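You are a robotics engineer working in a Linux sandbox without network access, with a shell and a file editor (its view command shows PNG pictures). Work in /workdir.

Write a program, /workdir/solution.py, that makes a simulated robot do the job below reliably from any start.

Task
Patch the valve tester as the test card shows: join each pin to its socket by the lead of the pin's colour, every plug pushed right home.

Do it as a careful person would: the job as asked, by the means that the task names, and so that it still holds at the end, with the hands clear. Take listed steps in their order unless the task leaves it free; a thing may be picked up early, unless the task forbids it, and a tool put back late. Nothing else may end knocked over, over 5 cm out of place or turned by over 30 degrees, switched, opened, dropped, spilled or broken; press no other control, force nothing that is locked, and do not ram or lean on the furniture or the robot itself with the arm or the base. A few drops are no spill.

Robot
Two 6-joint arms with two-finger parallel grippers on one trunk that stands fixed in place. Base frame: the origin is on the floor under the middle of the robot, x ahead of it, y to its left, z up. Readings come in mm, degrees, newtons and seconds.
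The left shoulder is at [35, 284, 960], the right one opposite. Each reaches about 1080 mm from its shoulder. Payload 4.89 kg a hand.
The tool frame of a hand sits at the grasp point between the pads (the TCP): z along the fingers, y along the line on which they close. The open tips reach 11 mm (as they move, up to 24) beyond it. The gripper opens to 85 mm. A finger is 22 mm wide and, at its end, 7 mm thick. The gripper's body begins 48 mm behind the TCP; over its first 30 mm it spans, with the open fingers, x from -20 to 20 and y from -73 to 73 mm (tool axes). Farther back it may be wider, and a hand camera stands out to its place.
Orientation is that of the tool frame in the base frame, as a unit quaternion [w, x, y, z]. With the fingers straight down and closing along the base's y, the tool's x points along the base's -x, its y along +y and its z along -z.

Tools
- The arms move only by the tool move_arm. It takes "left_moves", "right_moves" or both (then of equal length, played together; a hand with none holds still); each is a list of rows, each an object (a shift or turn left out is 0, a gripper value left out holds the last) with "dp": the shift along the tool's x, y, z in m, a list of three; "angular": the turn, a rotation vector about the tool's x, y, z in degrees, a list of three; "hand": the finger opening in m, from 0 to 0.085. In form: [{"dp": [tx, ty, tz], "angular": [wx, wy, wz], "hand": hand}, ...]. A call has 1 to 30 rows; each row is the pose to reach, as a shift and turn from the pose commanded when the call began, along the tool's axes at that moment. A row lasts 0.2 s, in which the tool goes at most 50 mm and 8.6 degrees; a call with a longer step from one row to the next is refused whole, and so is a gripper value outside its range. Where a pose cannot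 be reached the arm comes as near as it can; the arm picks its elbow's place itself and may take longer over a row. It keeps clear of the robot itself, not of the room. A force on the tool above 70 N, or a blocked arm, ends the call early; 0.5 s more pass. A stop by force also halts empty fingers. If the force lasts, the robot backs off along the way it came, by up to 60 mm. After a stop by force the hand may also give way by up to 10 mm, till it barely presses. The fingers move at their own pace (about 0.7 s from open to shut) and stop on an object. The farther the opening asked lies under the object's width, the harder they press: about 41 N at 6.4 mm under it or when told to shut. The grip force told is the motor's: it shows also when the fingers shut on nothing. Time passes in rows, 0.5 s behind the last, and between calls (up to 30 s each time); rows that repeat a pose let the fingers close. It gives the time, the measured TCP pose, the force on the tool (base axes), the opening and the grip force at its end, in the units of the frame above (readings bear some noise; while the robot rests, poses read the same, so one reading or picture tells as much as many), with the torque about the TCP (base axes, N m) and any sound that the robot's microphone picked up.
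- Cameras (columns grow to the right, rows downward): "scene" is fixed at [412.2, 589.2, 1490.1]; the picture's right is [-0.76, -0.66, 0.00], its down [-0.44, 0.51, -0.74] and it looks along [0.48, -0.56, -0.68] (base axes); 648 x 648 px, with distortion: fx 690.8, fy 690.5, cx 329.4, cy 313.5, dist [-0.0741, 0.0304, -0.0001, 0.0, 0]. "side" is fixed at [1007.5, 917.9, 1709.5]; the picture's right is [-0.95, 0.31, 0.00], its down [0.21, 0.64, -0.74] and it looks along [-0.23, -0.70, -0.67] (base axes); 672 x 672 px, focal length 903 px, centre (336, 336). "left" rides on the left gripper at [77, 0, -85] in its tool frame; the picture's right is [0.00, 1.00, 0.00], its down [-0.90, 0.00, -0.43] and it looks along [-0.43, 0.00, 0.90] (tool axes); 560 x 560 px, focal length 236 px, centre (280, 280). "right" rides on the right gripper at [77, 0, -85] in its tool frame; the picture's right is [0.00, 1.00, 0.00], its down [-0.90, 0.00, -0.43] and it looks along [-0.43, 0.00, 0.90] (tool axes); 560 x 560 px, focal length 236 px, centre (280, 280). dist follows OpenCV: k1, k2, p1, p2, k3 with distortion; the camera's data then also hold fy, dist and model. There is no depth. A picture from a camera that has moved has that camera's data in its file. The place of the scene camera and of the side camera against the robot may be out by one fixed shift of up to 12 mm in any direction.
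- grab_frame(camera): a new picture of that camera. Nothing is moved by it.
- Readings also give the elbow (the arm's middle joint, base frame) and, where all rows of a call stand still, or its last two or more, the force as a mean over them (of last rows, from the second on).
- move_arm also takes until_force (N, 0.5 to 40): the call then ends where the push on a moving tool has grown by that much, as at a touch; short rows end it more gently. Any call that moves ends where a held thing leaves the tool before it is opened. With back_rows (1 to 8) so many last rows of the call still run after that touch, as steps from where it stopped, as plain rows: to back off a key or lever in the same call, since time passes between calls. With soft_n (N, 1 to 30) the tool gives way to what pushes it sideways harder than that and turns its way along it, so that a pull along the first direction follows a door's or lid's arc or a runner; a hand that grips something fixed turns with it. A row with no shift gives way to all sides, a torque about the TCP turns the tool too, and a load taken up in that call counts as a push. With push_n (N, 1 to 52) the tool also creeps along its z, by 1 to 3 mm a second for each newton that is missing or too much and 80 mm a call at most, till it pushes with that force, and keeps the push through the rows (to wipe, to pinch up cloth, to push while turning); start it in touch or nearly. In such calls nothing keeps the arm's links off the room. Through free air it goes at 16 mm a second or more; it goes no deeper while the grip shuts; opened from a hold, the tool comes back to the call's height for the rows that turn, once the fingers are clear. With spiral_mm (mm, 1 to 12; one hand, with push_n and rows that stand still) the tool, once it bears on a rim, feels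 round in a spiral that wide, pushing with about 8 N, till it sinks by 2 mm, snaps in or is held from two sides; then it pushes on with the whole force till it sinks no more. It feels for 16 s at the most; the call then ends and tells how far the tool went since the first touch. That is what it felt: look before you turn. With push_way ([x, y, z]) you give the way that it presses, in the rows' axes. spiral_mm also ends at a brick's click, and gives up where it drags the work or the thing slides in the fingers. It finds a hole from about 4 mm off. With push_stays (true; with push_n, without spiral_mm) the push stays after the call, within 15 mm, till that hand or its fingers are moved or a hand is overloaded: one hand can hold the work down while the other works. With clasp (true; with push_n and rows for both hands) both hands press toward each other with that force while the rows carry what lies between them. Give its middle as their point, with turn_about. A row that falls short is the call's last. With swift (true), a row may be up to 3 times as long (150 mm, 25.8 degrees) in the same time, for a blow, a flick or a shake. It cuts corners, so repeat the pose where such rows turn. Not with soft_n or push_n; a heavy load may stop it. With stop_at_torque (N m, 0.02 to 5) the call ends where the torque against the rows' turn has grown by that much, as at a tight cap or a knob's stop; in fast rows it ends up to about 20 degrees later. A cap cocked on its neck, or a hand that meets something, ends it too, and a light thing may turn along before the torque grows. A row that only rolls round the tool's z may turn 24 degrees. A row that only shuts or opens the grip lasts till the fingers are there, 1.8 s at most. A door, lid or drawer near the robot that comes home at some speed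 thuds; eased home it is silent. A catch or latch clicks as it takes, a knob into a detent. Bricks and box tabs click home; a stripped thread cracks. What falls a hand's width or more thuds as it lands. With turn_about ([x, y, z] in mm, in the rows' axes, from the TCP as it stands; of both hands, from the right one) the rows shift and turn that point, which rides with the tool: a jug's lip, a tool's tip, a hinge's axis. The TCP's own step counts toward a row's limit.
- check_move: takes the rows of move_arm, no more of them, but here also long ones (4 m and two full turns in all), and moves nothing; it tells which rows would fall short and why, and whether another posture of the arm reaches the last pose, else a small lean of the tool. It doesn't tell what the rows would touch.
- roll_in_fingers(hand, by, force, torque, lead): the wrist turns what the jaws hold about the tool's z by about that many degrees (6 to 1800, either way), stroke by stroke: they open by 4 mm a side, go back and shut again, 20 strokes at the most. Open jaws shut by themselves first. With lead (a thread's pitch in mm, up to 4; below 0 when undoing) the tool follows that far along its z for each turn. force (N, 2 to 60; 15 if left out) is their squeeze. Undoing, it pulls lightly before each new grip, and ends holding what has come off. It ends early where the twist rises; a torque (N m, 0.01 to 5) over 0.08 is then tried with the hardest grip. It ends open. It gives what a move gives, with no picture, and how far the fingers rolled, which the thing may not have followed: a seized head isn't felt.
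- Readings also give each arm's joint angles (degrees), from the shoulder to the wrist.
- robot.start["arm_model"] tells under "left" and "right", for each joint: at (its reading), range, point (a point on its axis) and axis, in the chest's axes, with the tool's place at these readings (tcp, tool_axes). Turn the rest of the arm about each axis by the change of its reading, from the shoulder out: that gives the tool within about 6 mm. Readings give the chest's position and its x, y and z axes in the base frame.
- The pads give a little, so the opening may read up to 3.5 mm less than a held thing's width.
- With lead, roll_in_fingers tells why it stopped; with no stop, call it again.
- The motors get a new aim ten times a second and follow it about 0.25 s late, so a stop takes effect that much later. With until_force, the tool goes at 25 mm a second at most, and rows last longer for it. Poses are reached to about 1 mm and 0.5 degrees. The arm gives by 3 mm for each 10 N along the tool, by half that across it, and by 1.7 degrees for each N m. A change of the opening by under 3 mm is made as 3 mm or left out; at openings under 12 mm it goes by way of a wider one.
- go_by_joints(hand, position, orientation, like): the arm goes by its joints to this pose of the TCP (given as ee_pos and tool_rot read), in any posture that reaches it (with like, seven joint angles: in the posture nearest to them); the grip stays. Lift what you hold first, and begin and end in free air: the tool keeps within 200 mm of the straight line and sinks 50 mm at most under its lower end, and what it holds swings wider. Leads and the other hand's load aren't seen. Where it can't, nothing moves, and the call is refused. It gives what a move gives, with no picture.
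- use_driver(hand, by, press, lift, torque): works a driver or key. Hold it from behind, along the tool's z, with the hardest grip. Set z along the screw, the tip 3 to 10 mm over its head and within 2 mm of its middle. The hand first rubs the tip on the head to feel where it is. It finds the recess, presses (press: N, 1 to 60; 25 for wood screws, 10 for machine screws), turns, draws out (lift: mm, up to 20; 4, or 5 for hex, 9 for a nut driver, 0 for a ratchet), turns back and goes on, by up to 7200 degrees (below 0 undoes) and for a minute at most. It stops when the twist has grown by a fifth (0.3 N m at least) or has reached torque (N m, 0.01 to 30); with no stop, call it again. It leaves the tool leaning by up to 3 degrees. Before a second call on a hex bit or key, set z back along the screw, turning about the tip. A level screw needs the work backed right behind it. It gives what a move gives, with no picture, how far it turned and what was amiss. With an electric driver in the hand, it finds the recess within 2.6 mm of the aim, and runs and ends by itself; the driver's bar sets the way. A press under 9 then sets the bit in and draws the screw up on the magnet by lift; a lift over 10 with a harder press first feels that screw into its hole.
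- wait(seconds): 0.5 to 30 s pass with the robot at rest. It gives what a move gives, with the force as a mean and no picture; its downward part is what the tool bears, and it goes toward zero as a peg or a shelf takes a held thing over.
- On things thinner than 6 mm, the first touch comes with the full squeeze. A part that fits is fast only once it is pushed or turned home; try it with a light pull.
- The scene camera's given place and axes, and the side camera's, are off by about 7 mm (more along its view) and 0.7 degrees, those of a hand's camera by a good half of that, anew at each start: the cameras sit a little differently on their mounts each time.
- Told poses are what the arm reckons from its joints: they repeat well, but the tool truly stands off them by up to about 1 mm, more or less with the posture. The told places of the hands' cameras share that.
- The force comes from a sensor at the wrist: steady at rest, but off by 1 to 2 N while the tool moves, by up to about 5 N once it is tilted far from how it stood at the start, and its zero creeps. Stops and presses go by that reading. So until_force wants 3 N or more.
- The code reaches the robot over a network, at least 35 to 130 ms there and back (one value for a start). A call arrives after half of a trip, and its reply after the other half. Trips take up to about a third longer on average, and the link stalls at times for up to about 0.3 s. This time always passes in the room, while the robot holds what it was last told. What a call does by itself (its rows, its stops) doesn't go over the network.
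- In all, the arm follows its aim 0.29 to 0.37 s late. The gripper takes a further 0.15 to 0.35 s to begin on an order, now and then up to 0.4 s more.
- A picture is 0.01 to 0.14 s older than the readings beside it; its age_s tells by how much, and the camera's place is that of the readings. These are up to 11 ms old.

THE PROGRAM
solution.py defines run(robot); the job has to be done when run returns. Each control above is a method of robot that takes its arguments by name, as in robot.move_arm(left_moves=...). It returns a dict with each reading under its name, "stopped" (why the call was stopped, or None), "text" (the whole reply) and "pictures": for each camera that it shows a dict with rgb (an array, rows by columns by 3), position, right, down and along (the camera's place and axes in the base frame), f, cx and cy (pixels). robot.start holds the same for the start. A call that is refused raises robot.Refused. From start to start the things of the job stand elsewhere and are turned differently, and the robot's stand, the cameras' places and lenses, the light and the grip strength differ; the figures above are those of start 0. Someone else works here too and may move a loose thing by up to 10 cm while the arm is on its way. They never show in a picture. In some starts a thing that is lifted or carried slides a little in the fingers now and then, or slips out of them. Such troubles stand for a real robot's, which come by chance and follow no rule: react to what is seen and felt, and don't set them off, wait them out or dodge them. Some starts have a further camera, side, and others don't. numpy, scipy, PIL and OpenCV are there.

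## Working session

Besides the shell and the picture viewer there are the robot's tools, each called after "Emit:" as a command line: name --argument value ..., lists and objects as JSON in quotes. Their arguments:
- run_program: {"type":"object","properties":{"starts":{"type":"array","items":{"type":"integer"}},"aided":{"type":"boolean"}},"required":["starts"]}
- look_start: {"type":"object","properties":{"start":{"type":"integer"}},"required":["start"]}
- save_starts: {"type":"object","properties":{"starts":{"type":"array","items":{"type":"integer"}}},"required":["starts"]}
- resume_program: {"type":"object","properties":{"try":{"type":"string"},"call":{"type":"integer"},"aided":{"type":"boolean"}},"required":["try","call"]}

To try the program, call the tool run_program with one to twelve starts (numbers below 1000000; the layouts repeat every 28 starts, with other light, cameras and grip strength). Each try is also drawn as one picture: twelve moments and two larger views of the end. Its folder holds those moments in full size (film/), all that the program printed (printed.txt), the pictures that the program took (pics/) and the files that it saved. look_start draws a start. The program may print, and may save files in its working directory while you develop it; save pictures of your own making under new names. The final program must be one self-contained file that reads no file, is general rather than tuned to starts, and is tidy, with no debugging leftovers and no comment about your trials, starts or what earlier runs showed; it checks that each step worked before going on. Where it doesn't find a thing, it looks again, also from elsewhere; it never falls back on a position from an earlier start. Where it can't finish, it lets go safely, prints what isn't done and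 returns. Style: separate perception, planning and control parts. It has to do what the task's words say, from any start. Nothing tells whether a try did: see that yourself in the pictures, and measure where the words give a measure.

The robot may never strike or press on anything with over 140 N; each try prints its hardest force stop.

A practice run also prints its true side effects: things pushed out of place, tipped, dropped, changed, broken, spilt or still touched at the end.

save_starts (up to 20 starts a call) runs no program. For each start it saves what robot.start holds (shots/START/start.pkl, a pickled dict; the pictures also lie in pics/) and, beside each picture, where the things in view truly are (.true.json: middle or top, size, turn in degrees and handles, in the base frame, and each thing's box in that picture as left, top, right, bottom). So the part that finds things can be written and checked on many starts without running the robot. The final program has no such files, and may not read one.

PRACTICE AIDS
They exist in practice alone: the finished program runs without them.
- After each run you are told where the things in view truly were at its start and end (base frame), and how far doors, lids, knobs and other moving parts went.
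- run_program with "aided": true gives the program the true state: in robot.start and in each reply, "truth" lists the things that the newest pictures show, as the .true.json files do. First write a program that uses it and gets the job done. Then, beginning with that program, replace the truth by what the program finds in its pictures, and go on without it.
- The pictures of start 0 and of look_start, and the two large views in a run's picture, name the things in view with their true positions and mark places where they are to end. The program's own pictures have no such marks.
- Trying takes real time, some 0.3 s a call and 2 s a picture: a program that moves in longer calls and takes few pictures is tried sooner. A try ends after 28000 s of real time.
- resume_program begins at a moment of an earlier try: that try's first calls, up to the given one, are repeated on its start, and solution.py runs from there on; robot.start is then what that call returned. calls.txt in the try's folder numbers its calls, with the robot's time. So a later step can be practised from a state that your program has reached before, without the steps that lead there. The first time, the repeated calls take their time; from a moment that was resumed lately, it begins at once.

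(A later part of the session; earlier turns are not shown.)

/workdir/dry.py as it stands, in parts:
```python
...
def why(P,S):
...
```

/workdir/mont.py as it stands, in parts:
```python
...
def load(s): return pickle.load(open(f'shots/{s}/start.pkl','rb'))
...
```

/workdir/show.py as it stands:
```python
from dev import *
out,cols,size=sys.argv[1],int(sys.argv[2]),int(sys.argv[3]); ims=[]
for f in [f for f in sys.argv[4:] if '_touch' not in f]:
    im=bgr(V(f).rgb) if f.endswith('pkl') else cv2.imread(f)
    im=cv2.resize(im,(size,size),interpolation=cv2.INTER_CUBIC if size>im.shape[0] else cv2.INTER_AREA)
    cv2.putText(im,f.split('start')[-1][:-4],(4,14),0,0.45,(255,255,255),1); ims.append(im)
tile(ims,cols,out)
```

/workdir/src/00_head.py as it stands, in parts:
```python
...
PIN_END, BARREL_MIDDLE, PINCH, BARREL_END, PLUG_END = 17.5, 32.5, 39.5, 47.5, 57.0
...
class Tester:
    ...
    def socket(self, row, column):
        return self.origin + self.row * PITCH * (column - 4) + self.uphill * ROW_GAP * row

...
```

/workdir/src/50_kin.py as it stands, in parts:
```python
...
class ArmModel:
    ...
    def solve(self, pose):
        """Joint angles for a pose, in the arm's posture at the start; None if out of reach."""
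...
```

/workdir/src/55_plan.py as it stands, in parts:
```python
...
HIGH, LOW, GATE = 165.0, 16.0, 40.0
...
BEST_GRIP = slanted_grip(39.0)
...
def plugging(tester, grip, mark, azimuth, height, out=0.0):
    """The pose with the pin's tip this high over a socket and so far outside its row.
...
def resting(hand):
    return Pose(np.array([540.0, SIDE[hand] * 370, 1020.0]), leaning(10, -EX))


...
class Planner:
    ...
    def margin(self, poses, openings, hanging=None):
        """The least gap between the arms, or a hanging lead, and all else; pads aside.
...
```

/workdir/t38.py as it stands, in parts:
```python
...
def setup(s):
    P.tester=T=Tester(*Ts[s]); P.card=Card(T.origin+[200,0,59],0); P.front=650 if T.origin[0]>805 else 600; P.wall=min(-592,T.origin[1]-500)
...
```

```bash
cd /workdir && cat src/30_plugs.py; cat build.sh dev_hooks.py e4.py ed.py
```

```text
# --- colours

# Twins have nearly the same tint and differ in brightness; the darker one comes first.
TWIN_PAIRS = (("grey", "white"), ("brown", "orange"))
TWINS = {**dict(TWIN_PAIRS), **{light: dark for dark, light in TWIN_PAIRS}}


def tint(rgb):
    """A colour without its brightness, as two numbers."""
    rgb = np.asarray(rgb, np.float32)
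    logs = 1.15 * np.log(rgb + 0.12 * rgb.max(axis=-1, keepdims=True) + 5)
    return logs @ np.float32([[0.707, 0.408], [0.0, -0.816], [-0.707, 0.408]])


def brightness(rgb):
    return np.log(np.max(rgb, axis=-1) + 6)


class Palette:
    """How one camera shows the bench and the nine colours, taken from the tester's pins."""

    def __init__(self, views, tester):
        angles = np.linspace(0, 2 * np.pi, 24, endpoint=False)[:, None]
        ring = 7.5 * (np.cos(angles) * tester.row + np.sin(angles) * tester.uphill)
        pins = np.array([tester.socket(0, column) for column in range(9)])
        strip = pins * [1, 1, 0] + UP * tester.bench - tester.back * 65
        discs = np.median([np.median(view.sample(pins[:, None] + ring), 1) for view in views], 0)
        bench = np.median([np.median(view.sample(strip[None])[0], 0) for view in views], 0)
        self.tints = dict(zip(PIN_ROW, tint(discs)))
        self.neutral, self.bench = self.tints["grey"], tint(bench)

    def shaded(self, colour, share):
        """The colour's tint, paled by gloss (share under 1) or deepened by shade."""
        return self.neutral + share * (self.tints[colour] - self.neutral)

    def match(self, rgb, colour):
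        """For each pixel, how much it shows this colour rather than the bench (0 to 1)."""
        tints, own = tint(rgb), self.shaded(colour, 0.9)
        edge, share = segment_distance(tints, self.bench, own)
        deep = self.shaded(colour, 1.9) + 0.35 * (self.neutral - self.bench)
        off = np.minimum(edge, segment_distance(tints, own, deep)[0])
        lit = np.clip((rgb.max(axis=-1) - 14) / 14, 0, 1)
        if colour in ("grey", "white"):
            lit = np.clip((rgb.max(axis=-1) - 30) / 20, 0, 1)
        return (np.clip(1.5 * share - 0.25, 0, 1) * np.clip(2 - off / 0.14, 0, 1) * lit
                ).astype(np.float32)

    def solid(self, rgb):
        """For each pixel, how much it differs from the bare bench (0 to 1)."""
        off = np.linalg.norm(tint(rgb) - self.bench, axis=-1)
        return np.clip(off / 0.12 - 0.7, 0, 1).astype(np.float32)

    def is_like(self, rgb, colour):
        """Whether a barrel has the tint of this colour or of its twin."""
        def miss(name):
            return segment_distance(tint(rgb), self.shaded(name, 0.85), self.shaded(name, 1.4))[0]

        return min(PIN_ROW, key=miss) in (colour, TWINS.get(colour))


# --- plugs

def climb(score, start, spread, rounds=9, count=500):
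    """The best numbers near start, by drawing guesses ever closer round the best so far."""
    random = np.random.default_rng(0)
    mean, scatter = np.asarray(start, float), np.diag(np.square(spread).astype(float))
    for _ in range(rounds):
        guesses = random.multivariate_normal(mean, scatter, count, method="eigh")
        guesses[0] = mean
        best = guesses[np.argsort(score(guesses))[-count // 14:]]
        mean, scatter = best.mean(axis=0), 0.15 * scatter + 1.1 * np.cov(best.T)
    return mean, float(score(mean[None])[0])


def plug_outline():
    """Test points in (+) and beside (-) a plug: length, rim, margin, offset and weight.

    Seen at a slant, an end of the barrel bulges by its rim; a margin is kept in the picture.
    """
    points = []
    for side in (-1, 1):
        for length in np.linspace(PIN_END + 3, BARREL_END - 3, 5):
            points += [(length, 0, 0, side * 2.0, 0.5), (length, 0, 0, side * 4.8, 1.0),
                       (length, 0, 0, side * 7.2, -1.0), (length, 0, 0, side * 9.0, -0.5)]
        for end, way in ((PIN_END, -1), (BARREL_END, 1)):
            for margin in (1.2, 3.0):
                points += [(end, way * 4.0, -way * margin, side * 4.5, 1.0),
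                           (end, way * 4.0, way * margin, side * 4.8, -1.0)]
        points += [(BARREL_END + 5, 0, 0, side * 1.5, 1.0), (PIN_END - 9, 0, 0, side * 3.3, -0.5),
                   (PLUG_END + 4 + side * 3, 0, 0, 0, 1.0), (-5 + side * 2, 0, 0, 0, -1.0)]
    points = np.array(points)
    points[:, 4] /= points[:, 4].clip(0).sum()
    return points.T


PLUG_OUTLINE = plug_outline()
LEAST_FIT = 0.53


def outline_score(view, image, tips, axes):
    """How well plugs at these places fit a picture of their colour (up to 1)."""
    length, rim, margin, offset, weight = PLUG_OUTLINE
    rays = unit(tips - axes * BARREL_MIDDLE - view.position)
    cosine = np.abs(np.sum(axes * rays, axis=1, keepdims=True))
    sine = np.sqrt(np.maximum(1 - cosine ** 2, 0.1))
    lengths = length + (rim * cosine + margin) / sine
    points = (tips[:, None] - axes[:, None] * lengths[..., None]
              + unit(np.cross(axes, rays))[:, None] * offset[:, None])
    seen = view.sample(points, image)
    return seen @ weight - np.abs(seen @ (np.minimum(weight, 0) * np.sign(offset)))


def plug_edges(sides):
    """Points on a plug's outline: length, offset, bulge, outward way (forward, aside), weight.

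    sides are the lengths at which the barrel's sides can be seen.
    """
    points = [(2.0, 0.0, 0.0, 2.0, 1, 0, 2.0)]
    for side in (-1, 1):
        points += [(length, side * PIN_RADIUS, 0, 0, 0, side, 0.5) for length in (3, 6, 9, 12)]
        points += [(length, side * BARREL_RADIUS, 0, 0, 0, side, 1.0) for length in sides]
        points += [(length, side * (4.2 - 0.17 * (length - BARREL_END)), 0, 0, 0, side, 0.7)
                   for length in (51, 53, 55)]
        points += [(PIN_END, side * offset, np.sqrt(BARREL_RADIUS ** 2 - offset ** 2), 0, 1, 0, 1.0)
                   for offset in (0.8, 3.0, 3.8, 4.6)]
        points += [(BARREL_END, side * 5.0, -3.3, 0, -1, 0, 2.5), (PLUG_END, side * 2.0, -1.5, 0, -1, 0, 1.0)]
    points = np.array(points, float)
    points[:, 6] /= points[:, 6].sum()
    return points.T


FREE_EDGES, HELD_EDGES = plug_edges(np.linspace(20, 45, 6)), plug_edges((18.5, 20.0, 21.5))


def edge_score(view, edges, tips, axes, reach):
    """How well the outlines of plugs at these places lie on the picture's edges (up to 1)."""
    length, offset, bulge, cap, forward, aside, weight = (column[:, None] for column in edges)
    centres = tips[:, None] - axes[:, None] * length
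    rays = unit(centres - view.position)
    sides = unit(np.cross(axes[:, None], rays))
    fronts = np.cross(rays, sides)
    cosine = np.abs(np.sum(axes[:, None] * rays, axis=2, keepdims=True))
    points = centres + sides * offset + fronts * (bulge * cosine + cap)
    step = reach * (fronts * forward + sides * aside)
    inner, outer = (np.log(view.sample(points + way * step) + 15) for way in (-1, 1))
    contrast = np.linalg.norm(outer - inner, axis=2)
    return contrast / (contrast + 0.3) @ weight[:, 0]


def fit_plug(views, colour, guess, shift, swing):
    """The plug near guess that best fits its colour and the edges in the views, and how well.

    shift is the doubt about its place along x, y and z, swing that about its sideways
    and its upward turn.
    """
    level = frame(guess.axis, np.cross(UP if abs(guess.axis[2]) < 0.9 else EX, guess.axis))
    spread = np.array([*shift, *swing], float)

    def places(x):
        axes = unit(guess.axis + np.radians(x[:, 3:]) @ level[:, :2].T)
        return guess.middle + x[:, :3] + axes * BARREL_MIDDLE, axes

    def by_colour(x):
        return np.mean([outline_score(view, view.match(colour), *places(x)) for view in views], 0)

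    def by_edges(x):
        return np.mean([edge_score(view, FREE_EDGES, *places(x),
                                   0.8 * np.linalg.norm(guess.middle - view.position) / view.f)
                        for view in views], 0)

    def doubt(x):
        return np.sum((x / spread) ** 2, axis=1)

    rough, _ = climb(lambda x: by_colour(x) - 0.004 * doubt(x), np.zeros(5), spread, rounds=6)
    best, _ = climb(lambda x: by_edges(x) + 0.2 * by_colour(x) - 0.002 * doubt(x - rough),
                    rough, 0.6 * spread, rounds=7, count=400)
    tips, axes = places(best[None])
    return Plug(tips[0], axes[0]), float(by_colour(best[None])[0] + by_edges(best[None])[0]) / 2


def rough_plugs(views, colour, places, axes, count):
    """The best few plugs with their middle at one of these places, along one of these axes."""
    fits = np.zeros((len(axes), len(places)))
    for view in views if len(places) else []:
        image = cv2.GaussianBlur(view.match(colour), (0, 0), 1.0)
        for fit, axis in zip(fits, axes):
            fit += outline_score(view, image, places + axis * BARREL_MIDDLE,
                                 np.broadcast_to(axis, places.shape)) / len(views)
    best, plugs = fits.max(axis=0), []
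    while len(plugs) < count and np.any(best > 0.25):
        i = best.argmax()
        axis = axes[fits[:, i].argmax()]
        plugs.append(Plug(places[i] + axis * BARREL_MIDDLE, axis))
        best[plugs[-1].distance(places) < 9] = 0
    return plugs


def filled_places(views, colour, grid, allowed=True):
    """Those points of a grid round which every view shows the colour."""
    points = grid.reshape(len(grid), -1, 3)
    filled = allowed * np.min([view.sample(points, cv2.blur(view.match(colour), (5, 5)))
                               for view in views], axis=0)
    order = np.argsort(-filled.ravel())[:min(6000, int((filled > 0.5).sum()))]
    return points.reshape(-1, 3)[order]


def barrel_colours(view, plug):
    """The colour of a lying plug's barrel, and that of the bench beside it."""
    side = unit(np.cross(plug.axis, plug.middle - view.position))
    line = np.array([plug.at(length) for length in np.linspace(PIN_END + 4, BARREL_END - 4, 12)])
    inside = view.sample(line[:, None] + side * np.linspace(-3, 3, 5)[:, None]).reshape(-1, 3)
    beside = view.sample(line[:, None] + side * np.array([[-20], [-14], [14], [20]])).reshape(-1, 3)
    bare = beside[np.argsort(view.palette.solid(beside), kind="stable")[:30]]
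    return np.median(inside, axis=0), np.median(bare, axis=0)


Find = namedtuple("Find", "fit plug level")


def lying_plugs(view, colour, tester, middle, reach):
    """The plugs of a colour that lie on the bench round middle, best first.

    Plugs of its twin may be among them; a find's level, its brightness over the bench, tells.
    """
    offsets = np.arange(-reach, reach, 2.0)
    grid = level_grid(middle[0] + offsets, middle[1] + offsets, tester.bench + BARREL_RADIUS)
    bare = cv2.blur(view.sample(grid, 1 - view.solid()), (25, 25))
    crowded = cv2.blur(view.sample(grid, view.match(colour)), (13, 13))
    places = filled_places([view], colour, grid,
                           (bare > 0.3) & (crowded < 0.8) & (tester.distance(grid) > 0))
    axes = np.array([heading(angle) for angle in range(0, 360, 12)])
    found = []
    for guess in rough_plugs([view], colour, places, axes, 6):
        if tester.hides(guess.middle, view.position):
            continue
        turned = Plug(guess.at(2 * BARREL_MIDDLE), -guess.axis)
        plug, fit = max((fit_plug([view], colour, start, (2, 2, 0.01), (5, 0.01))
                         for start in (guess, turned)), key=lambda result: result[1])
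        barrel, bench = barrel_colours(view, plug)
        if fit > LEAST_FIT and view.palette.is_like(barrel, colour):
            found.append(Find(fit, plug, float(brightness(barrel) - brightness(bench))))
    return distinct(found)


def distinct(found):
    """Of finds at the same place only the best; the best come first."""
    kept = []
    for find in sorted(found, key=lambda find: -find.fit):
        if all(other.plug.distance(find.plug.middle) > 9 for other in kept):
            kept.append(find)
    return kept


def lying_leads(views, tester):
    """The plugs of all nine leads, as far as the views show them: {colour: finds}."""
    found = {colour: [find for view in views
                      for find in lying_plugs(view, colour, tester, view.tool.p, 300)]
             for colour in PIN_ROW if colour != "white"}
    leads = {colour: distinct(finds)[:2] for colour, finds in found.items() if colour not in TWINS}
    for dark, light in TWIN_PAIRS:
        four = sorted(distinct(found[dark] + found.get(light, []))[:4], key=lambda find: find.level)
        if len(four) == 4 and four[2].level + four[3].level > four[0].level + four[1].level + 0.4:
            leads[dark], leads[light] = four[:2], four[2:]
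    return {colour: finds for colour, finds in leads.items() if len(finds) == 2}


def clutter_under(view, pose, height):
    """How much lies where the open fingers of this pose come down or close (0 to 1)."""
    foot = pose.p + pose.R[:, 2] * FINGER_TIP
    along, aside = unit(across(pose.R[:, 0], UP)), unit(across(pose.R[:, 1], UP))
    offsets = np.array([*range(-22, -9), *range(10, 23)], float)
    points = foot + along * np.arange(-16, 13, 2.0)[:, None, None] + aside * offsets[:, None]
    points[..., 2] = height + 5
    return float(view.sample(points, view.solid()).mean())


def crowded_side(view, plug):
    """The level way from a lying plug toward that side on which more lies close to its barrel."""
    aside = unit(np.cross(UP, plug.axis))
    line = np.array([plug.at(length) for length in np.linspace(PIN_END, BARREL_END, 8)])
    return max((aside, -aside), key=lambda way: view.sample(
        line[:, None] + way * np.arange(9, 22, 2.0)[:, None], view.solid()).mean())


def hanging_plug(views, colour, middle, reach):
    """The plug that hangs within reach (x, y, z) of middle, from two views or more."""
    xs, ys, zs = (np.arange(c - r, c + r + 1, 2.5) for c, r in zip(middle, reach))
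    grid = np.stack(np.meshgrid(xs, ys, zs, indexing="ij"), -1)
    axes = [-UP] + [unit(heading(angle) * slant - UP)
                    for slant in (0.25, 0.55) for angle in range(0, 360, 45)]
    guesses = rough_plugs(views, colour, filled_places(views, colour, grid), np.array(axes), 3)
    fits = [fit_plug(views, colour, guess, (2.5, 2.5, 2.5), (8, 8)) for guess in guesses]
    return max(fits, key=lambda result: result[1], default=(None, 0.0))


def held_plug(views, grip, touched=None):
    """How a plug sits in the fingers, from the hand's own views, and how well that fits.

    They tell neither the plug's slant nor how far off it is, so the plug is taken to have
    slid along itself. If its pin stands on the panel of the touched tester in the last view,
    a shift across shows too; most of a large one comes from a turn about the pinch.
    """
    ways, tool = np.array([grip.axis, EY, np.cross(EY, grip.axis)]), views[-1].tool

    def places(x):
        pivot = (x[:, 2] - np.clip(x[:, 2], -1.5, 1.5)) / (PINCH - PIN_END)
        angles = np.radians(grip.slant) + pivot
        axes = np.column_stack([np.sin(angles), 0 * angles, np.cos(angles)])
        tips = grip.at(PIN_END) + x @ ways + axes * PIN_END
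        if touched:
            over = touched.height(tool.p + tips @ tool.R.T) / (axes @ tool.R.T @ touched.normal)
            tips = tips - axes * over[:, None]
        return tips, axes

    def fit(x, reach):
        tips, axes = places(x)
        return np.mean([edge_score(view, HELD_EDGES, view.tool.p + tips @ view.tool.R.T,
                                   axes @ view.tool.R.T, reach) for view in views], axis=0)

    def score(x, reach):
        return fit(x, reach) - (0.04 if touched else 0.02) * np.sum(np.log1p((x / (2.0, 0.7, 1.0)) ** 2), axis=1)

    spread = np.array([0.01, 0.6, 3.5] if touched else [5.0, 0.6, 0.01])
    rough, _ = climb(lambda x: score(x, 1.0), np.zeros(3), spread, rounds=4)
    best, _ = climb(lambda x: score(x, 0.5), rough, spread / 4, rounds=5)
    tips, axes = places(best[None])
    return Plug(tips[0], axes[0]), float(fit(best[None], 0.5)[0])


#!/bin/bash
cd /workdir; cat src/[0-9]*.py "$@" > solution.py; python -c "import ast;ast.parse(open('solution.py').read())"; python -m pyflakes solution.py 2>/dev/null; wc -l solution.py
# ---------------------------------------------------------------- development hooks
import pickle as _pk, time as _tm, sys as _sys, traceback as _tb, re as _re
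np.set_printoptions(precision=1, suppress=True, linewidth=250)
_N=[0,0]; _T0=_tm.time(); TAG=['']; PEEK=[True]
def _fmt(x):
    if isinstance(x,Plug): return 'Plug(mid %s ax %s)'%(x.middle,np.array2string(x.axis,precision=2))
    if isinstance(x,(float,np.floating)): return '%.2f'%x
    if isinstance(x,dict): return '{'+', '.join('%s: %s'%(k,_fmt(v)) for k,v in x.items())+'}'
    if isinstance(x,(list,tuple)): return '['+', '.join(_fmt(v) for v in x)+']'
    return str(x)
def note(*a):
    with open('log.txt','a') as f: f.write(' '.join(_fmt(x) for x in a)+'\n')
def dump(name,x): _pk.dump(x,open(name+'.pkl','wb'))
def _caller(skip=()):
    f=_sys._getframe(2)
    while f.f_code.co_name.startswith(('<','_')) or f.f_code.co_name in skip: f=f.f_back
    return f.f_code.co_name
_look=Arms.look
def _look2(self,hand):
    r=self.robot.grab_frame(camera=hand); v=View(hand,r['pictures'][hand],self.pose(hand),self.opening(hand),self.mounts[hand],self.palettes[hand]); _N[0]+=1; _N[1]+=1
    tr=[(t['centre'],t['yaw'],t['tilt']) for t in r.get('truth') or [] if t['name']==TAG[0][1:]+' test plug']
    d=dict(v.picture); d['rgb']=cv2.imencode('.png',v.picture['rgb'][:,:,::-1])[1]
    d.update(truth=tr,hand=hand,tool=tuple(v.tool),opening=v.opening,mount=self.mounts[hand],other=tuple(self.pose(OTHER[hand])),other_opening=self.opening(OTHER[hand]),time=self.reading['time'],palette=self.palettes[hand] and self.palettes[hand].__dict__,grips={h:tuple(g) for h,g in getattr(self,'_grips',{}).items()})
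    name=f"s{_N[0]:03d}_{hand}_{_caller(('view_from','peek'))}{TAG[0]}"
    _pk.dump(d,open(name+'.pkl','wb')); note(f'   [{_N[1]}] snap',name); v.name=name
    return v
Arms.look=_look2
def peek(job,*cams):
    if not PEEK[0]: return
    job.arms._grips=job.grips
    for c in cams:
        if c in HANDS: job.arms.look(c)
        else:
            r=job.arms.robot.grab_frame(camera=c); _N[0]+=1; _N[1]+=1
            name=f"s{_N[0]:03d}_{c}_{_caller(('peek',))}{TAG[0]}.jpg"; cv2.imwrite(name,r['pictures'][c]['rgb'][:,:,::-1]); note(f'   [{_N[1]}] snap',name)
            if r.get('truth'): note('   truth',[(t['centre'],t['yaw'],t['tilt']) for t in r['truth'] if t['name']==TAG[0][1:]+' test plug'])
_send=Arms.send
def _send2(self,paths,openings=None,**o):
    ok=_send(self,paths,openings,**o); _N[1]+=1; r=self.reading
    s=f"   [{_N[1]}] {_caller(('move','go','creep','enter','travel','view_from','grip','press','feel'))} t={r['time']} real={_tm.time()-_T0:.0f} n={len(next(iter(paths.values())))} {({k:v for k,v in o.items() if k!='push_way'}) or ''}"
    for h in paths: s+=f" {h[0].upper()} {self.pose(h).p} e={gap(self.pose(h),paths[h][-1])[0]:.1f}/{gap(self.pose(h),paths[h][-1])[1]:.1f} F={self.force(h)} o={self.opening(h)}"
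    extra=[l[:150] for l in r['text'].split('\n') if ':' in l and not l.startswith(('left_','right_','time','chest','left joints','right joints','stopped'))]
    note(s,('STOP '+r['stopped'][:130]) if r['stopped'] else '',extra or '')
    for h in paths:
        if ok and not o.get('push_n') and gap(self.pose(h),paths[h][-1])[0]>8:
            a=self.pose(h); b=paths[h][-1]; _N[1]+=1
            note('SHORT',r['text'][:0],r[h+'_joint angles'],self.robot.check_move(**{h+'_moves':[{'dp':(a.R.T@(b.p-a.p)/1000).tolist(),'angular':rotation_vector(a.R.T@b.R).tolist()}]})['text'][:400])
    return ok
Arms.send=_send2
_wait=Arms.wait
def _wait2(self,s):
    _wait(self,s); _N[1]+=1
Arms.wait=_wait2
_patch=Job.patch
def _patch2(self,c):
    TAG[0]='_'+c; self.arms._grips=self.grips; note('=====',c); return _patch(self,c)
Job.patch=_patch2
def run(robot):
    job=Job(robot)
    try:
        job.survey()
        order=patching_order(job.targets,job.covered); note('order',order)
        for c in order:
            job.patch(c)
        for h in HANDS: job.rest(h)
        TAG[0]='_end'
        T=job.plan.tester
        for h in HANDS:
            for place in ((260,20,180,0),(260,45,180-35*SIDE[h],-30*SIDE[h])):
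                pose=looking(T.origin+T.uphill*25+T.normal*30,*place)
                try: job.view_from(h,pose)
                except Setback: pass
            job.rest(h)
        print('all done')
    except Exception as e:
        note(_tb.format_exc()); print('failed',TAG,repr(e)[:200]); peek(job,'scene','left','right')
def sub(path,old,new,count=1):
    s=open(path).read(); assert old in s,(path,old[:60]); open(path,'w').write(s.replace(old,new,count))
def cut(path,start,end,new):
    s=open(path).read(); i=s.index(start); j=s.index(end,i) if end else len(s); open(path,'w').write(s[:i]+new+s[j:])
J='src/80_job.py'; C='src/70_control.py'; P='src/55_plan.py'; H='src/00_head.py'; G='src/30_plugs.py'; R='src/35_room.py'; N='src/20_panel.py'; K='src/50_kin.py'
```

```bash
cd /workdir && cat t38.py; cat dry.py; python -c "
import pickle,numpy as np
np.set_printoptions(precision=0,suppress=True)
t=pickle.load(open('testers.pkl','rb'))
for k,v in (t.items() if isinstance(t,dict) else enumerate(t)): print(k,v)
"; ls shots/27 shots/27/pics
```

```text
from dry import *
Ts=pickle.load(open('testers.pkl','rb')); Ts[5]=(np.array([775.7,-177.9,782.5]),-2.)
st=pickle.load(open('shots/0/start.pkl','rb')); P=Planner(st); P.wall=-592
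def setup(s):
    P.tester=T=Tester(*Ts[s]); P.card=Card(T.origin+[200,0,59],0); P.front=650 if T.origin[0]>805 else 600; P.wall=min(-592,T.origin[1]-500)
if __name__=='__main__':
  for name,rp in (('540,370,1020',(540,370,1020)),('440,380,1060',(440,380,1060)),('520,360,1180',(520,360,1180)),('400,360,1150',(400,360,1150))):
    G['resting']=lambda h:Pose(np.array([rp[0],SIDE[h]*rp[1],rp[2]],float),leaning(10,-EX))
    P.tester=P.card=None; P.wall=-592; o=[]; m0=P.margin({'right':G['resting']('right')},{'right':85.})
    for s in (27,7,2,10,21,5,19,3,18,20,13,11):
        setup(s); ok=[az for az in (-15,0,8,15,25,35,55,75) if min(P.plugging_margin('left',BEST_GRIP,(0,8),az),*(P.margin(g,dict.fromkeys(HANDS,12.)) for g in P.entering('left',BEST_GRIP,(0,8),az)))>7]
        o.append((s,ok[0] if ok else None))
    print(name,round(m0),o)
import dev,sys,random,re,glob,pickle,time,traceback
from dev import *
G=dev.__dict__
LOG=[]
G['note']=lambda *a: None; G['peek']=lambda *a: None; G['dump']=lambda *a: None
def layout(run):
    L=open(run+'/log.txt').read(); o,y,m,_=pickle.load(open(run+'/survey.pkl','rb'))
    r=re.search(r'room \[([^\]]*)\] \S+ (\S+) (\S+)',L); card=Card([float(x) for x in r.group(1).split()],0)
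    line=[l for l in L.split('\n') if l.startswith('leads')][0]; leads={}
    for c in PIN_ROW:
        k=re.search(c+r': \[\[\S+, \[([^\]]*)\], \S+\], \[\S+, \[([^\]]*)\]',line)
        if k:
            a,b=(np.array([float(x) for x in k.group(i).split()]) for i in (1,2)); ax=unit(np.cross(UP,b-a)); ax*=np.sign(ax[1]*(o[1]-a[1]))
            leads[c]=[Plug(p+ax*BARREL_MIDDLE,ax) for p in (a,b)]
    return Tester(o,y),card,float(r.group(2)),float(r.group(3)),leads
def why(P,S):
    js={h:P.models[h].solve(S['pose'][h]) for h in HANDS}
    for h in HANDS:
        if js[h] is None: return h+' unreach'
    b={h:np.vstack([hand_balls(S['pose'][h],S['open'][h]),P.models[h].balls(js[h])]) for h in HANDS}
    o=[(balls_gap(b['left'],b['right'])-10,'arms')]
    for h in HANDS:
        d=P.distance(b[h][4:,:3])-b[h][4:,3]; i=int(d.argmin()); o.append((d[i],'%s ball %d at %s'%(h,i+4,b[h][i+4,:3].round())))
        if P.models[h].strain(js[h]): o.append((-2*P.models[h].strain(js[h]),'%s strain %s'%(h,js[h].round())))
    return min(o)[1]
class Robot:
    def __init__(s,start): s.start=start
def dry(run,start,pf,seed):
    rnd=random.Random(seed); st=pickle.load(open(f'shots/{start%28}/start.pkl','rb'))
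    job=Job(Robot(st)); A=job.arms; P=job.plan; P.tester,P.card,P.front,P.wall,leads=layout(run); job.leads=dict(leads)
    S={'pose':{h:resting(h) for h in HANDS},'open':{h:85. for h in HANDS},'snap':False,'c':None}; worst={}; A.reading={'stopped':None,'text':''}
    A.pose=lambda h:S['pose'][h]; A.opening=lambda h:S['open'][h]; A.wait=lambda t:None; A.heard=lambda x:S['snap']
    class Vw: name=''
    def look(h): v=Vw(); v.tool=S['pose'][h]; v.position=v.tool.p; return v
    A.look=look; job.overviews=[look('left')]
    def send(paths,openings=None,**o):
        f=sys._getframe(1)
        while f.f_code.co_name in ('move','go','travel','view_from','grip','creep','enter','feel','swing','<lambda>','settle'): f=f.f_back
        for i in range(len(next(iter(paths.values())))):
            for h in paths: S['pose'][h]=paths[h][i]
            if i%2==0:
                m=P.margin(S['pose'],S['open'])
                k=f.f_code.co_name
                if m<worst.get(k,(99,))[0]: worst[k]=(round(m),S['c'],why(P,S) if m<8 else '')
        for h,w in (openings or {}).items(): S['open'][h]=w if w>1 else (12. if f.f_code.co_name!='make_room' else 0.)
        if f.f_code.co_name in('present','plug_first','plug_second','let_hang') and job.grips and rnd.random()<pf/4: S['open'][rnd.choice(list(job.grips))]=0.
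        return True
    A.send=send
    def sink(h,T,depth,force):
        k=sys._getframe(1).f_code.co_name; d={'feel_panel':0,'find_hole':6,'push_home':17.5}[k]; S['snap']=k=='push_home'
        A.feel(h,-T.normal*(d-job.depth(h,T)),force); return d
    job.sink=sink
    G['follow_tester']=lambda v,t,m,r:(t,9); G['clutter_under']=lambda *a:0.2*(rnd.random()<pf); G['crowded_side']=lambda v,p:np.cross(UP,p.axis)
    job.plugs_in_view=lambda v,c,m,r:leads[c]
    def hang(views,c,middle,reach):
        ax=unit(-UP+np.array([rnd.gauss(0.15,.15),rnd.gauss(0,.15),0])); return Plug(middle+[rnd.gauss(5,8),rnd.gauss(0,8),rnd.gauss(0,4)]+ax*BARREL_MIDDLE,ax),0.8
    G['hanging_plug']=hang; G['fit_plug']=lambda v,c,p,a,b:(p,0.8)
    G['held_plug']=lambda v,g,t=None:((slanted_grip(rnd.choice([20,47,52,70])) if rnd.random()<pf else slanted_grip(g.slant+rnd.gauss(0,2))) if t else g,0.8)
    out=[]; G['print']=lambda s:out.append(s)
    t=time.time()
    for c in patching_order(job.targets,set()):
        S['c']=c
        try: job.patch(c)
        except Exception as e: out.append('FAILED '+c+' '+traceback.format_exc()[-400:]); break
    from collections import Counter
    print(run[-10:],'%.0fs'%(time.time()-t),{k:v for k,v in worst.items() if v[0]<8},dict(Counter(o.split(': ',1)[-1] if not o.startswith('FAIL') else o for o in out)))
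if __name__=='__main__':
    for run in sys.argv[2:]: dry(run,int(run.split('start')[1]),float(sys.argv[1]),1)
0 (array([792., -18., 782.]), -6.0)
1 (array([818., -16., 782.]), 0.0)
2 (array([ 790., -128.,  782.]), 10.0)
3 (array([ 760., -132.,  782.]), 2.0)
4 (array([802., -12., 782.]), 0.0)
5 (array([ 766., -240.,  782.]), -2.0)
6 (array([790., -78., 782.]), 0.0)
7 (array([ 838., -106.,  782.]), 2.0)
8 (array([ 744., -114.,  782.]), 4.0)
9 (array([780., -80., 782.]), 2.0)
10 (array([ 766., -178.,  782.]), 0.0)
11 (array([820., -68., 782.]), -2.0)
12 (array([826., -16., 782.]), -6.0)
13 (array([794., -36., 782.]), 10.0)
14 (array([ 772., -118.,  782.]), -2.0)
15 (array([776., -78., 782.]), 0.0)
16 (array([748., -24., 782.]), 4.0)
17 (array([772., -62., 782.]), 0.0)
18 (array([ 750., -136.,  782.]), 8.0)
19 (array([832., -74., 782.]), -8.0)
20 (array([ 770., -134.,  782.]), 6.0)
21 (array([ 774., -170.,  782.]), -6.0)
22 (array([ 738., -114.,  782.]), -2.0)
23 (array([748.,   4., 782.]), -6.0)
24 (array([806., -40., 782.]), 2.0)
25 (array([820., -12., 782.]), -2.0)
26 (array([744., -34., 782.]), 6.0)
27 (array([ 840., -180.,  782.]), 8.0)
shots/27:
pics
start.pkl

shots/27/pics:
000_left.json
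000_left.png
000_left.true.json
000_right.json
000_right.png
000_right.true.json
000_scene.json
000_scene.png
000_scene.true.json
000_side.json
000_side.png
000_side.true.json
```

```bash
cd /workdir && python -c "
import json
for c in ('scene','left'):
    t=json.load(open('shots/27/pics/000_%s.true.json'%c))
    for x in (t if isinstance(t,list) else t.get('things',t)): print(c,{k:v for k,v in x.items() if k in('name','centre','top','middle','yaw','size')})
" | cut -c1-200; python show.py v/a.png 2 600 shots/27/pics/000_scene.png shots/27/pics/000_right.png
```

```text
scene {'name': 'brown test lead', 'centre': [697.0, 161.0, 743.0]}
scene {'name': 'brown test plug', 'centre': [687.0, 74.0, 746.0], 'size': [12.0, 12.0, 57.0], 'yaw': 4.0}
scene {'name': 'brown test plug', 'centre': [721.0, 77.0, 746.0], 'size': [12.0, 12.0, 57.0], 'yaw': 4.0}
scene {'name': 'red test lead', 'centre': [869.0, -491.0, 743.0]}
scene {'name': 'red test plug', 'centre': [847.0, -407.0, 746.0], 'size': [12.0, 12.0, 57.0], 'yaw': 4.0}
scene {'name': 'red test plug', 'centre': [881.0, -404.0, 746.0], 'size': [12.0, 12.0, 57.0], 'yaw': 4.0}
scene {'name': 'orange test lead', 'centre': [932.0, 142.0, 743.0]}
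scene {'name': 'orange test plug', 'centre': [915.0, 56.0, 746.0], 'size': [12.0, 12.0, 57.0], 'yaw': 0.0}
scene {'name': 'orange test plug', 'centre': [949.0, 56.0, 746.0], 'size': [12.0, 12.0, 57.0], 'yaw': 0.0}
scene {'name': 'yellow test lead', 'centre': [684.0, -394.0, 743.0]}
scene {'name': 'yellow test plug', 'centre': [701.0, -309.0, 746.0], 'size': [12.0, 12.0, 57.0], 'yaw': -23.0}
scene {'name': 'yellow test plug', 'centre': [733.0, -322.0, 746.0], 'size': [12.0, 12.0, 57.0], 'yaw': -23.0}
scene {'name': 'green test lead', 'centre': [776.0, 175.0, 743.0]}
scene {'name': 'green test plug', 'centre': [764.0, 89.0, 746.0], 'size': [12.0, 12.0, 57.0], 'yaw': 4.0}
scene {'name': 'green test plug', 'centre': [798.0, 91.0, 746.0], 'size': [12.0, 12.0, 57.0], 'yaw': 4.0}
scene {'name': 'blue test lead', 'centre': [933.0, -500.0, 743.0]}
left {'name': 'brown test lead', 'centre': [697.0, 161.0, 743.0]}
left {'name': 'brown test plug', 'centre': [687.0, 74.0, 746.0], 'size': [12.0, 12.0, 57.0], 'yaw': 4.0}
left {'name': 'brown test plug', 'centre': [721.0, 77.0, 746.0], 'size': [12.0, 12.0, 57.0], 'yaw': 4.0}
left {'name': 'red test lead', 'centre': [869.0, -491.0, 743.0]}
left {'name': 'red test plug', 'centre': [847.0, -407.0, 746.0], 'size': [12.0, 12.0, 57.0], 'yaw': 4.0}
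left {'name': 'red test plug', 'centre': [881.0, -404.0, 746.0], 'size': [12.0, 12.0, 57.0], 'yaw': 4.0}
left {'name': 'orange test lead', 'centre': [932.0, 142.0, 743.0]}
left {'name': 'orange test plug', 'centre': [915.0, 56.0, 746.0], 'size': [12.0, 12.0, 57.0], 'yaw': 0.0}
left {'name': 'orange test plug', 'centre': [949.0, 56.0, 746.0], 'size': [12.0, 12.0, 57.0], 'yaw': 0.0}
left {'name': 'yellow test lead', 'centre': [684.0, -394.0, 743.0]}
left {'name': 'yellow test plug', 'centre': [701.0, -309.0, 746.0], 'size': [12.0, 12.0, 57.0], 'yaw': -23.0}
left {'name': 'yellow test plug', 'centre': [733.0, -322.0, 746.0], 'size': [12.0, 12.0, 57.0], 'yaw': -23.0}
left {'name': 'green test lead', 'centre': [776.0, 175.0, 743.0]}
left {'name': 'green test plug', 'centre': [764.0, 89.0, 746.0], 'size': [12.0, 12.0, 57.0], 'yaw': 4.0}
left {'name': 'green test plug', 'centre': [798.0, 91.0, 746.0], 'size': [12.0, 12.0, 57.0], 'yaw': 4.0}
left {'name': 'blue test lead', 'centre': [933.0, -500.0, 743.0]}
```

View /workdir/v/a.png

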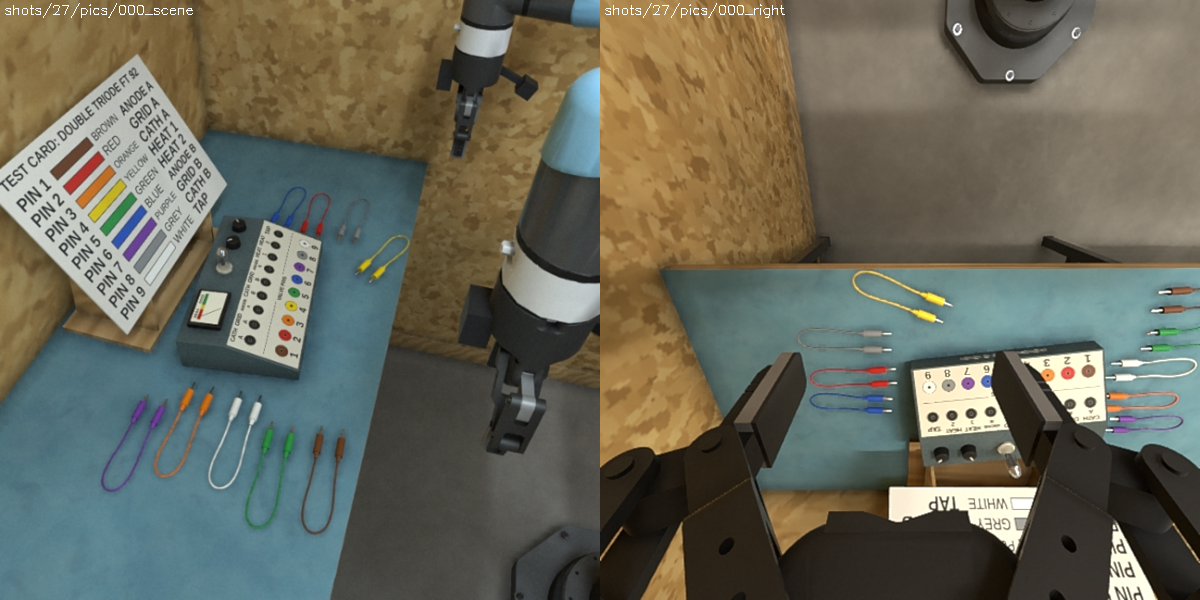

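```bash
cd /workdir && cat dev.py | head -30; cat > t39.py <<'E'
from t38 import *
for s in (27,7,2,10):
  setup(s); print('==',s,P.tester.socket(0,8))
  for az in (-15,0,15,25,35,45,55,65,75,90):
    T=P.tester; o=[]
    for name,pose in (('home',plugging(T,BEST_GRIP,(0,8),az,-PIN_END)),('low',plugging(T,BEST_GRIP,(0,8),az,LOW)),('gate',plugging(T,BEST_GRIP,(0,8),az,70,50))):
        S={'pose':{'left':pose,'right':resting('right')},'open':{'left':12.,'right':85.}}
        m=P.margin(S['pose'],S['open']); o.append('%s %.0f %s'%(name,m,why(P,S) if m<12 else ''))
    print(az,o, P.models['left'].solve(plugging(T,BEST_GRIP,(0,8),az,LOW)))
E
python t39.py
```

```text
import glob,pickle,time,os,sys,json,re
exec(''.join(open(f).read() for f in sorted(glob.glob('/workdir/src/[0-9]*.py'))))
np.set_printoptions(precision=1, suppress=True, linewidth=200)
def V(f,mount=None,pal=None):
    if not os.path.exists(f): f=sorted(glob.glob(f))[0]
    d=pickle.load(open(f,'rb')); d['rgb']=cv2.imdecode(d['rgb'],1)[:,:,::-1]
    if pal is None and d.get('palette'):
        P=Palette.__new__(Palette); P.__dict__.update(d['palette']); pal={d['hand']:P}
    v=View(d['hand'],d,Pose(*d['tool']),d['opening'],d['mount'] if mount is None else mount[d['hand']],pal and pal[d['hand']]); v.name=os.path.basename(f)[:-4]; v.d=d; return v
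def bgr(a): return np.ascontiguousarray(np.clip(a,0,255).astype(np.uint8)[:,:,::-1])
def tile(ims,cols,out):
    h=max(i.shape[0] for i in ims); w=max(i.shape[1] for i in ims)
    ims=[cv2.copyMakeBorder(i if i.ndim==3 else cv2.cvtColor(i,cv2.COLOR_GRAY2BGR),0,h-i.shape[0],0,w-i.shape[1],0) for i in ims]
    while len(ims)%cols: ims.append(ims[0]*0)
    cv2.imwrite(out,np.vstack([np.hstack(ims[i:i+cols]) for i in range(0,len(ims),cols)]))
def calib(run):
    o,y,m=pickle.load(open(run+'/calib.pkl','rb'))[:3]; return Tester(o,y),m
def draw(im,v,plug,col=(0,255,255),k=1,off=(0,0)):
    side=unit(np.cross(plug.axis,plug.middle-v.position))
    pts=[plug.at(s)+side*t for s,t in [(0,0),(17.5,0),(17.5,6),(47.5,6),(47.5,-6),(17.5,-6),(17.5,0)]]
    cv2.polylines(im,[np.round(((v.project(np.array(pts))-off+0.5)*k-0.5)*16).astype(np.int32)],False,col,1,cv2.LINE_AA,4)
def truth(s):
    out={}
    for f in glob.glob(f'/workdir/shots/{s%28}/pics/*.true.json'):
        for t in json.load(open(f))['things']:
            if t['name'].endswith('plug'): out[tuple(t['centre'])]=t
    return list(out.values())
== 27 [ 858.9 -314.7  782.5]
-15 ['home -999 left unreach', 'low -999 left unreach', 'gate -999 left unreach'] None
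0 ['home -999 left unreach', 'low -999 left unreach', 'gate -999 left unreach'] None
15 ['home -999 left unreach', 'low -999 left unreach', 'gate -54 arms'] None
25 ['home -999 left unreach', 'low -999 left unreach', 'gate -33 arms'] None
35 ['home -999 left unreach', 'low -999 left unreach', 'gate -7 arms'] None
45 ['home -999 left unreach', 'low -5 left strain [ 39.  88.  13. 155. 101.  -9.]', 'gate 20 '] [ 38.9  87.8  13.4 155.1 101.2  -9.1]
55 ['home -18 left strain [ 37.  93.   7. 152.  93. -18.]', 'low 53 ', 'gate 42 '] [ 37.1  84.6  18.7 155.9  93.7 -17.8]
65 ['home -11 left strain [ 35.  90.  10. 151.  86. -27.]', 'low 53 ', 'gate 64 '] [ 35.4  83.4  19.8 153.3  86.5 -26.6]
75 ['home -26 left strain [ 33.  93.   3. 142.  80. -36.]', 'low 53 ', 'gate 86 '] [ 33.8  83.7  17.1 147.6  80.  -35.8]
90 ['home -999 left unreach', 'low -999 left unreach', 'gate 107 '] None
== 7 [ 842.7 -241.9  782.5]
-15 ['home -999 left unreach', 'low -999 left unreach', 'gate -41 arms'] None
0 ['home 19 ', 'low 32 ', 'gate -2 arms'] [ 41.9  81.8  27.9 159.8 126.5  26.4]
15 ['home 19 ', 'low 53 ', 'gate 37 '] [ 39.6  76.7  39.4 170.6 115.7  11.2]
25 ['home 19 ', 'low 53 ', 'gate 60 '] [ 37.8  74.2  44.4 174.4 108.    2. ]
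35 ['home 19 ', 'low 53 ', 'gate 64 '] [ 35.9  72.3  47.9 175.9 100.1  -6.8]
45 ['home 19 ', 'low 53 ', 'gate 64 '] [ 33.9  70.8  49.9 175.4  92.3 -15.6]
55 ['home 19 ', 'low 53 ', 'gate 64 '] [ 32.   69.7  50.6 172.8  84.9 -24.5]
65 ['home 19 ', 'low 53 ', 'gate 64 '] [ 30.3  69.2  49.9 168.2  78.1 -33.9]
75 ['home 19 ', 'low 53 ', 'gate 64 '] [ 28.8  69.   47.8 161.7  72.1 -43.7]
90 ['home 19 ', 'low 53 ', 'gate 64 '] [ 27.2  70.1  41.4 148.   65.2 -59.7]
== 2 [ 813.6 -261.9  782.5]
-15 ['home -999 left unreach', 'low -999 left unreach', 'gate -41 arms'] None
0 ['home -999 left unreach', 'low -11 arms', 'gate -49 arms'] [ 45.6  87.2  15.2 145.6 135.   37. ]
15 ['home 19 ', 'low 10 arms', 'gate -18 arms'] [ 43.7  79.5  32.5 162.2 125.3  19.8]
25 ['home 19 ', 'low 32 ', 'gate 5 arms'] [ 42.2  76.1  39.8 168.6 118.    9.9]
35 ['home 19 ', 'low 53 ', 'gate 25 '] [ 40.4  73.4  45.  172.2 110.4   0.7]
45 ['home 19 ', 'low 53 ', 'gate 44 '] [ 38.5  71.3  48.6 173.6 102.6  -8.2]
55 ['home 19 ', 'low 53 ', 'gate 63 '] [ 36.6  69.7  50.8 172.9  94.9 -16.9]
65 ['home 19 ', 'low 53 ', 'gate 81 '] [ 34.7  68.5  51.5 170.2  87.6 -25.8]
75 ['home 19 ', 'low 53 ', 'gate 86 '] [ 33.   67.8  50.7 165.5  80.9 -35. ]
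90 ['home 19 ', 'low 53 ', 'gate 86 '] [ 30.9  67.9  46.9 154.8  72.4 -49.8]
== 10 [ 766.  -314.   782.5]
-15 ['home -999 left unreach', 'low -999 left unreach', 'gate -9 arms'] None
0 ['home 6 arms', 'low -25 arms', 'gate -10 arms'] [ 48.6  82.5  25.9 156.2 130.   30.3]
15 ['home 19 ', 'low -6 arms', 'gate 3 arms'] [ 46.4  77.1  38.3 168.4 119.6  14.4]
25 ['home 19 ', 'low 14 ', 'gate 15 '] [ 44.7  74.3  44.1 173.1 112.    5. ]
35 ['home 19 ', 'low 35 ', 'gate 30 '] [ 42.8  72.1  48.1 175.4 104.2  -3.9]
45 ['home 19 ', 'low 53 ', 'gate 40 '] [ 40.8  70.4  50.7 175.6  96.4 -12.7]
55 ['home 19 ', 'low 53 ', 'gate 52 '] [ 38.9  69.1  52.  173.7  88.8 -21.5]
65 ['home 19 ', 'low 53 ', 'gate 63 '] [ 37.1  68.3  51.8 169.9  81.8 -30.7]
75 ['home 19 ', 'low 53 ', 'gate 67 '] [ 35.5  67.9  50.4 164.1  75.5 -40.3]
90 ['home 19 ', 'low 53 ', 'gate 74 '] [ 33.7  68.5  45.1 151.6  67.9 -55.8]
```

```bash
cd /workdir && python t38.py; grep -h "^order\|^calibrated\|^room" runs/015_*/log.txt | cut -c1-330; cat st.py
```

```text
540,370,1020 50 [(27, None), (7, 0), (2, 25), (10, 15), (21, 0), (5, 8), (19, -15), (3, 0), (18, 8), (20, 8), (13, -15), (11, -15)]
440,380,1060 52 [(27, None), (7, 0), (2, 8), (10, 8), (21, 0), (5, 0), (19, -15), (3, 0), (18, 8), (20, 0), (13, -15), (11, -15)]
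520,360,1180 59 [(27, None), (7, 0), (2, 8), (10, 0), (21, -15), (5, 0), (19, -15), (3, -15), (18, 0), (20, 0), (13, -15), (11, -15)]
400,360,1150 68 [(27, None), (7, 0), (2, 8), (10, 0), (21, -15), (5, 0), (19, -15), (3, -15), (18, 0), (20, 0), (13, -15), (11, -15)]
calibrated [806.7 -56.7 782.5] -0.67 {left: [ 1.1 -4.1  1.6  0.5  0.6  0.3], right: [ 0.2 -3.5 -4.1  0.   0.6 -0.2]} [15, 15, 16, 15, 15, 15, 15, 15, 15, 15] 0.48
room [1049.3 -118.   840.6] 0.33 652.00 -640.00
order [blue, purple, yellow, grey, brown, red, orange, green, white]
calibrated [834.5 -14.1 782.2] -7.32 {left: [-2.5  1.1  2.3  0.4 -0.1  0.2], right: [-2.2  2.8  3.  -0.1  0.3  0.3]} [15, 17, 17, 17, 16, 17, 15, 15, 15, 15, 16] 0.52
room [1035.8   -5.   846.6] 0.39 652.00 -592.00
order [blue, purple, yellow, grey, brown, red, orange, green, white]
calibrated [828.1 -69.6 782.8] -6.32 {left: [ 4.3 -2.2  5.4 -0.   0.6 -0.2], right: [ 1.5 -1.7  0.7  0.2  0.2  0.2]} [14, 15, 15, 15, 15, 15, 15, 15, 15, 15] 0.53
room [921.9 -76.7 864.6] 0.20 652.00 -644.00
order [blue, purple, grey, brown, red, orange, yellow, green, white]
calibrated [ 798.6 -131.7  782.6] 9.26 {left: [ 2.1  1.5  4.8 -0.3 -0.6  0.2], right: [ 4.8  2.8 -9.1  0.8  0.1 -0.2]} [14, 15, 15, 15, 15, 15, 15, 15, 16, 16] 0.52
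room [1019.8 -117.7  847.5] 0.37 652.00 -692.00
order [blue, purple, yellow, grey, brown, red, orange, green, white]
calibrated [804.5 -11.2 782.6] -1.27 {left: [1.2 2.6 2.1 0.1 0.  0.3], right: [-0.8  2.1  2.2  0.1  0.2  0. ]} [15, 15, 15, 17, 15, 16, 15, 15, 15, 16, 15] 0.46
room [978.6   5.9 848.4] 0.28 604.00 -592.00
order [blue, purple, yellow, grey, brown, red, orange, green, white]
calibrated [ 775.6 -177.9  783. ] -2.08 {left: [-1.5  3.3  2.2 -0.2 -0.2  0.3], right: [-0.1  4.3 -0.3 -0.1  0.5  0.1]} [14, 14, 15, 15, 15, 17, 17, 16, 17, 17] 0.46
room [ 986.4 -139.8  847.2] 0.43 600.00 -744.00
order [blue, purple, yellow, grey, brown, red, orange, green, white]
calibrated [791.2 -72.6 782.1] 0.37 {left: [ 3.4  0.3 -8.1  0.  -0.2  0. ], right: [ 2.4  3.  -1.5  0.4  0.3  0.5]} [15, 15, 14, 15, 14, 15, 15, 15, 15, 16, 16] 0.56
room [1007.   -47.3  838.1] 0.34 600.00 -644.00
order [blue, purple, yellow, grey, brown, red, orange, green, white]
calibrated [ 743.8 -113.2  782.4] 2.67 {left: [ 0.1  1.8 -4.2  0.4 -0.6 -0.1], right: [ 0.7 -3.   0.1  0.1 -0.2  0.4]} [16, 15, 17, 17, 14, 16, 15, 15, 15, 16, 15] 0.53
room [ 956.2 -180.3  845.8] 0.45 604.00 -692.00
order [blue, purple, yellow, grey, brown, red, orange, green, white]
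import sys,re,numpy as np
# per colour: hand/azimuth of first plug, force growth at entry, number of dabs, pushes
for run in sys.argv[1:]:
    L=open(run+'/log.txt').read().split('===== ')[1:]; out=[]
    for blk in L:
        c=blk.split('\n')[0]; w=re.findall(r'ways \{left: \[\[(\S+), (\S+)\], \[(\S+), (\S+)\]\], right: \[\[(\S+), (\S+)\], \[(\S+), (\S+)\]\]\} (\w+)',blk)
        if not w: continue
        w=w[-1]; k=0 if w[8]=='left' else 4
        fs=[]
        for m in re.finditer(r'(plug_first|plug_second|feel_panel) t=.*',blk):
            f=[np.linalg.norm([float(x) for x in g.split()]) for g in re.findall(r'F=\[([^\]]*)\]',m.group(0))]; fs.append(max(f))
        out.append('%s %s%.0f(%.0f)/%.0f F%.0f d%d p%d'%(c[:3],w[8][0].upper(),float(w[k+1]),float(w[k]),float(w[k+3]),max(fs or [0]),blk.count('DAB'),blk.count('PUSH')))
    print(run.split('start')[1],' | '.join(out))
```

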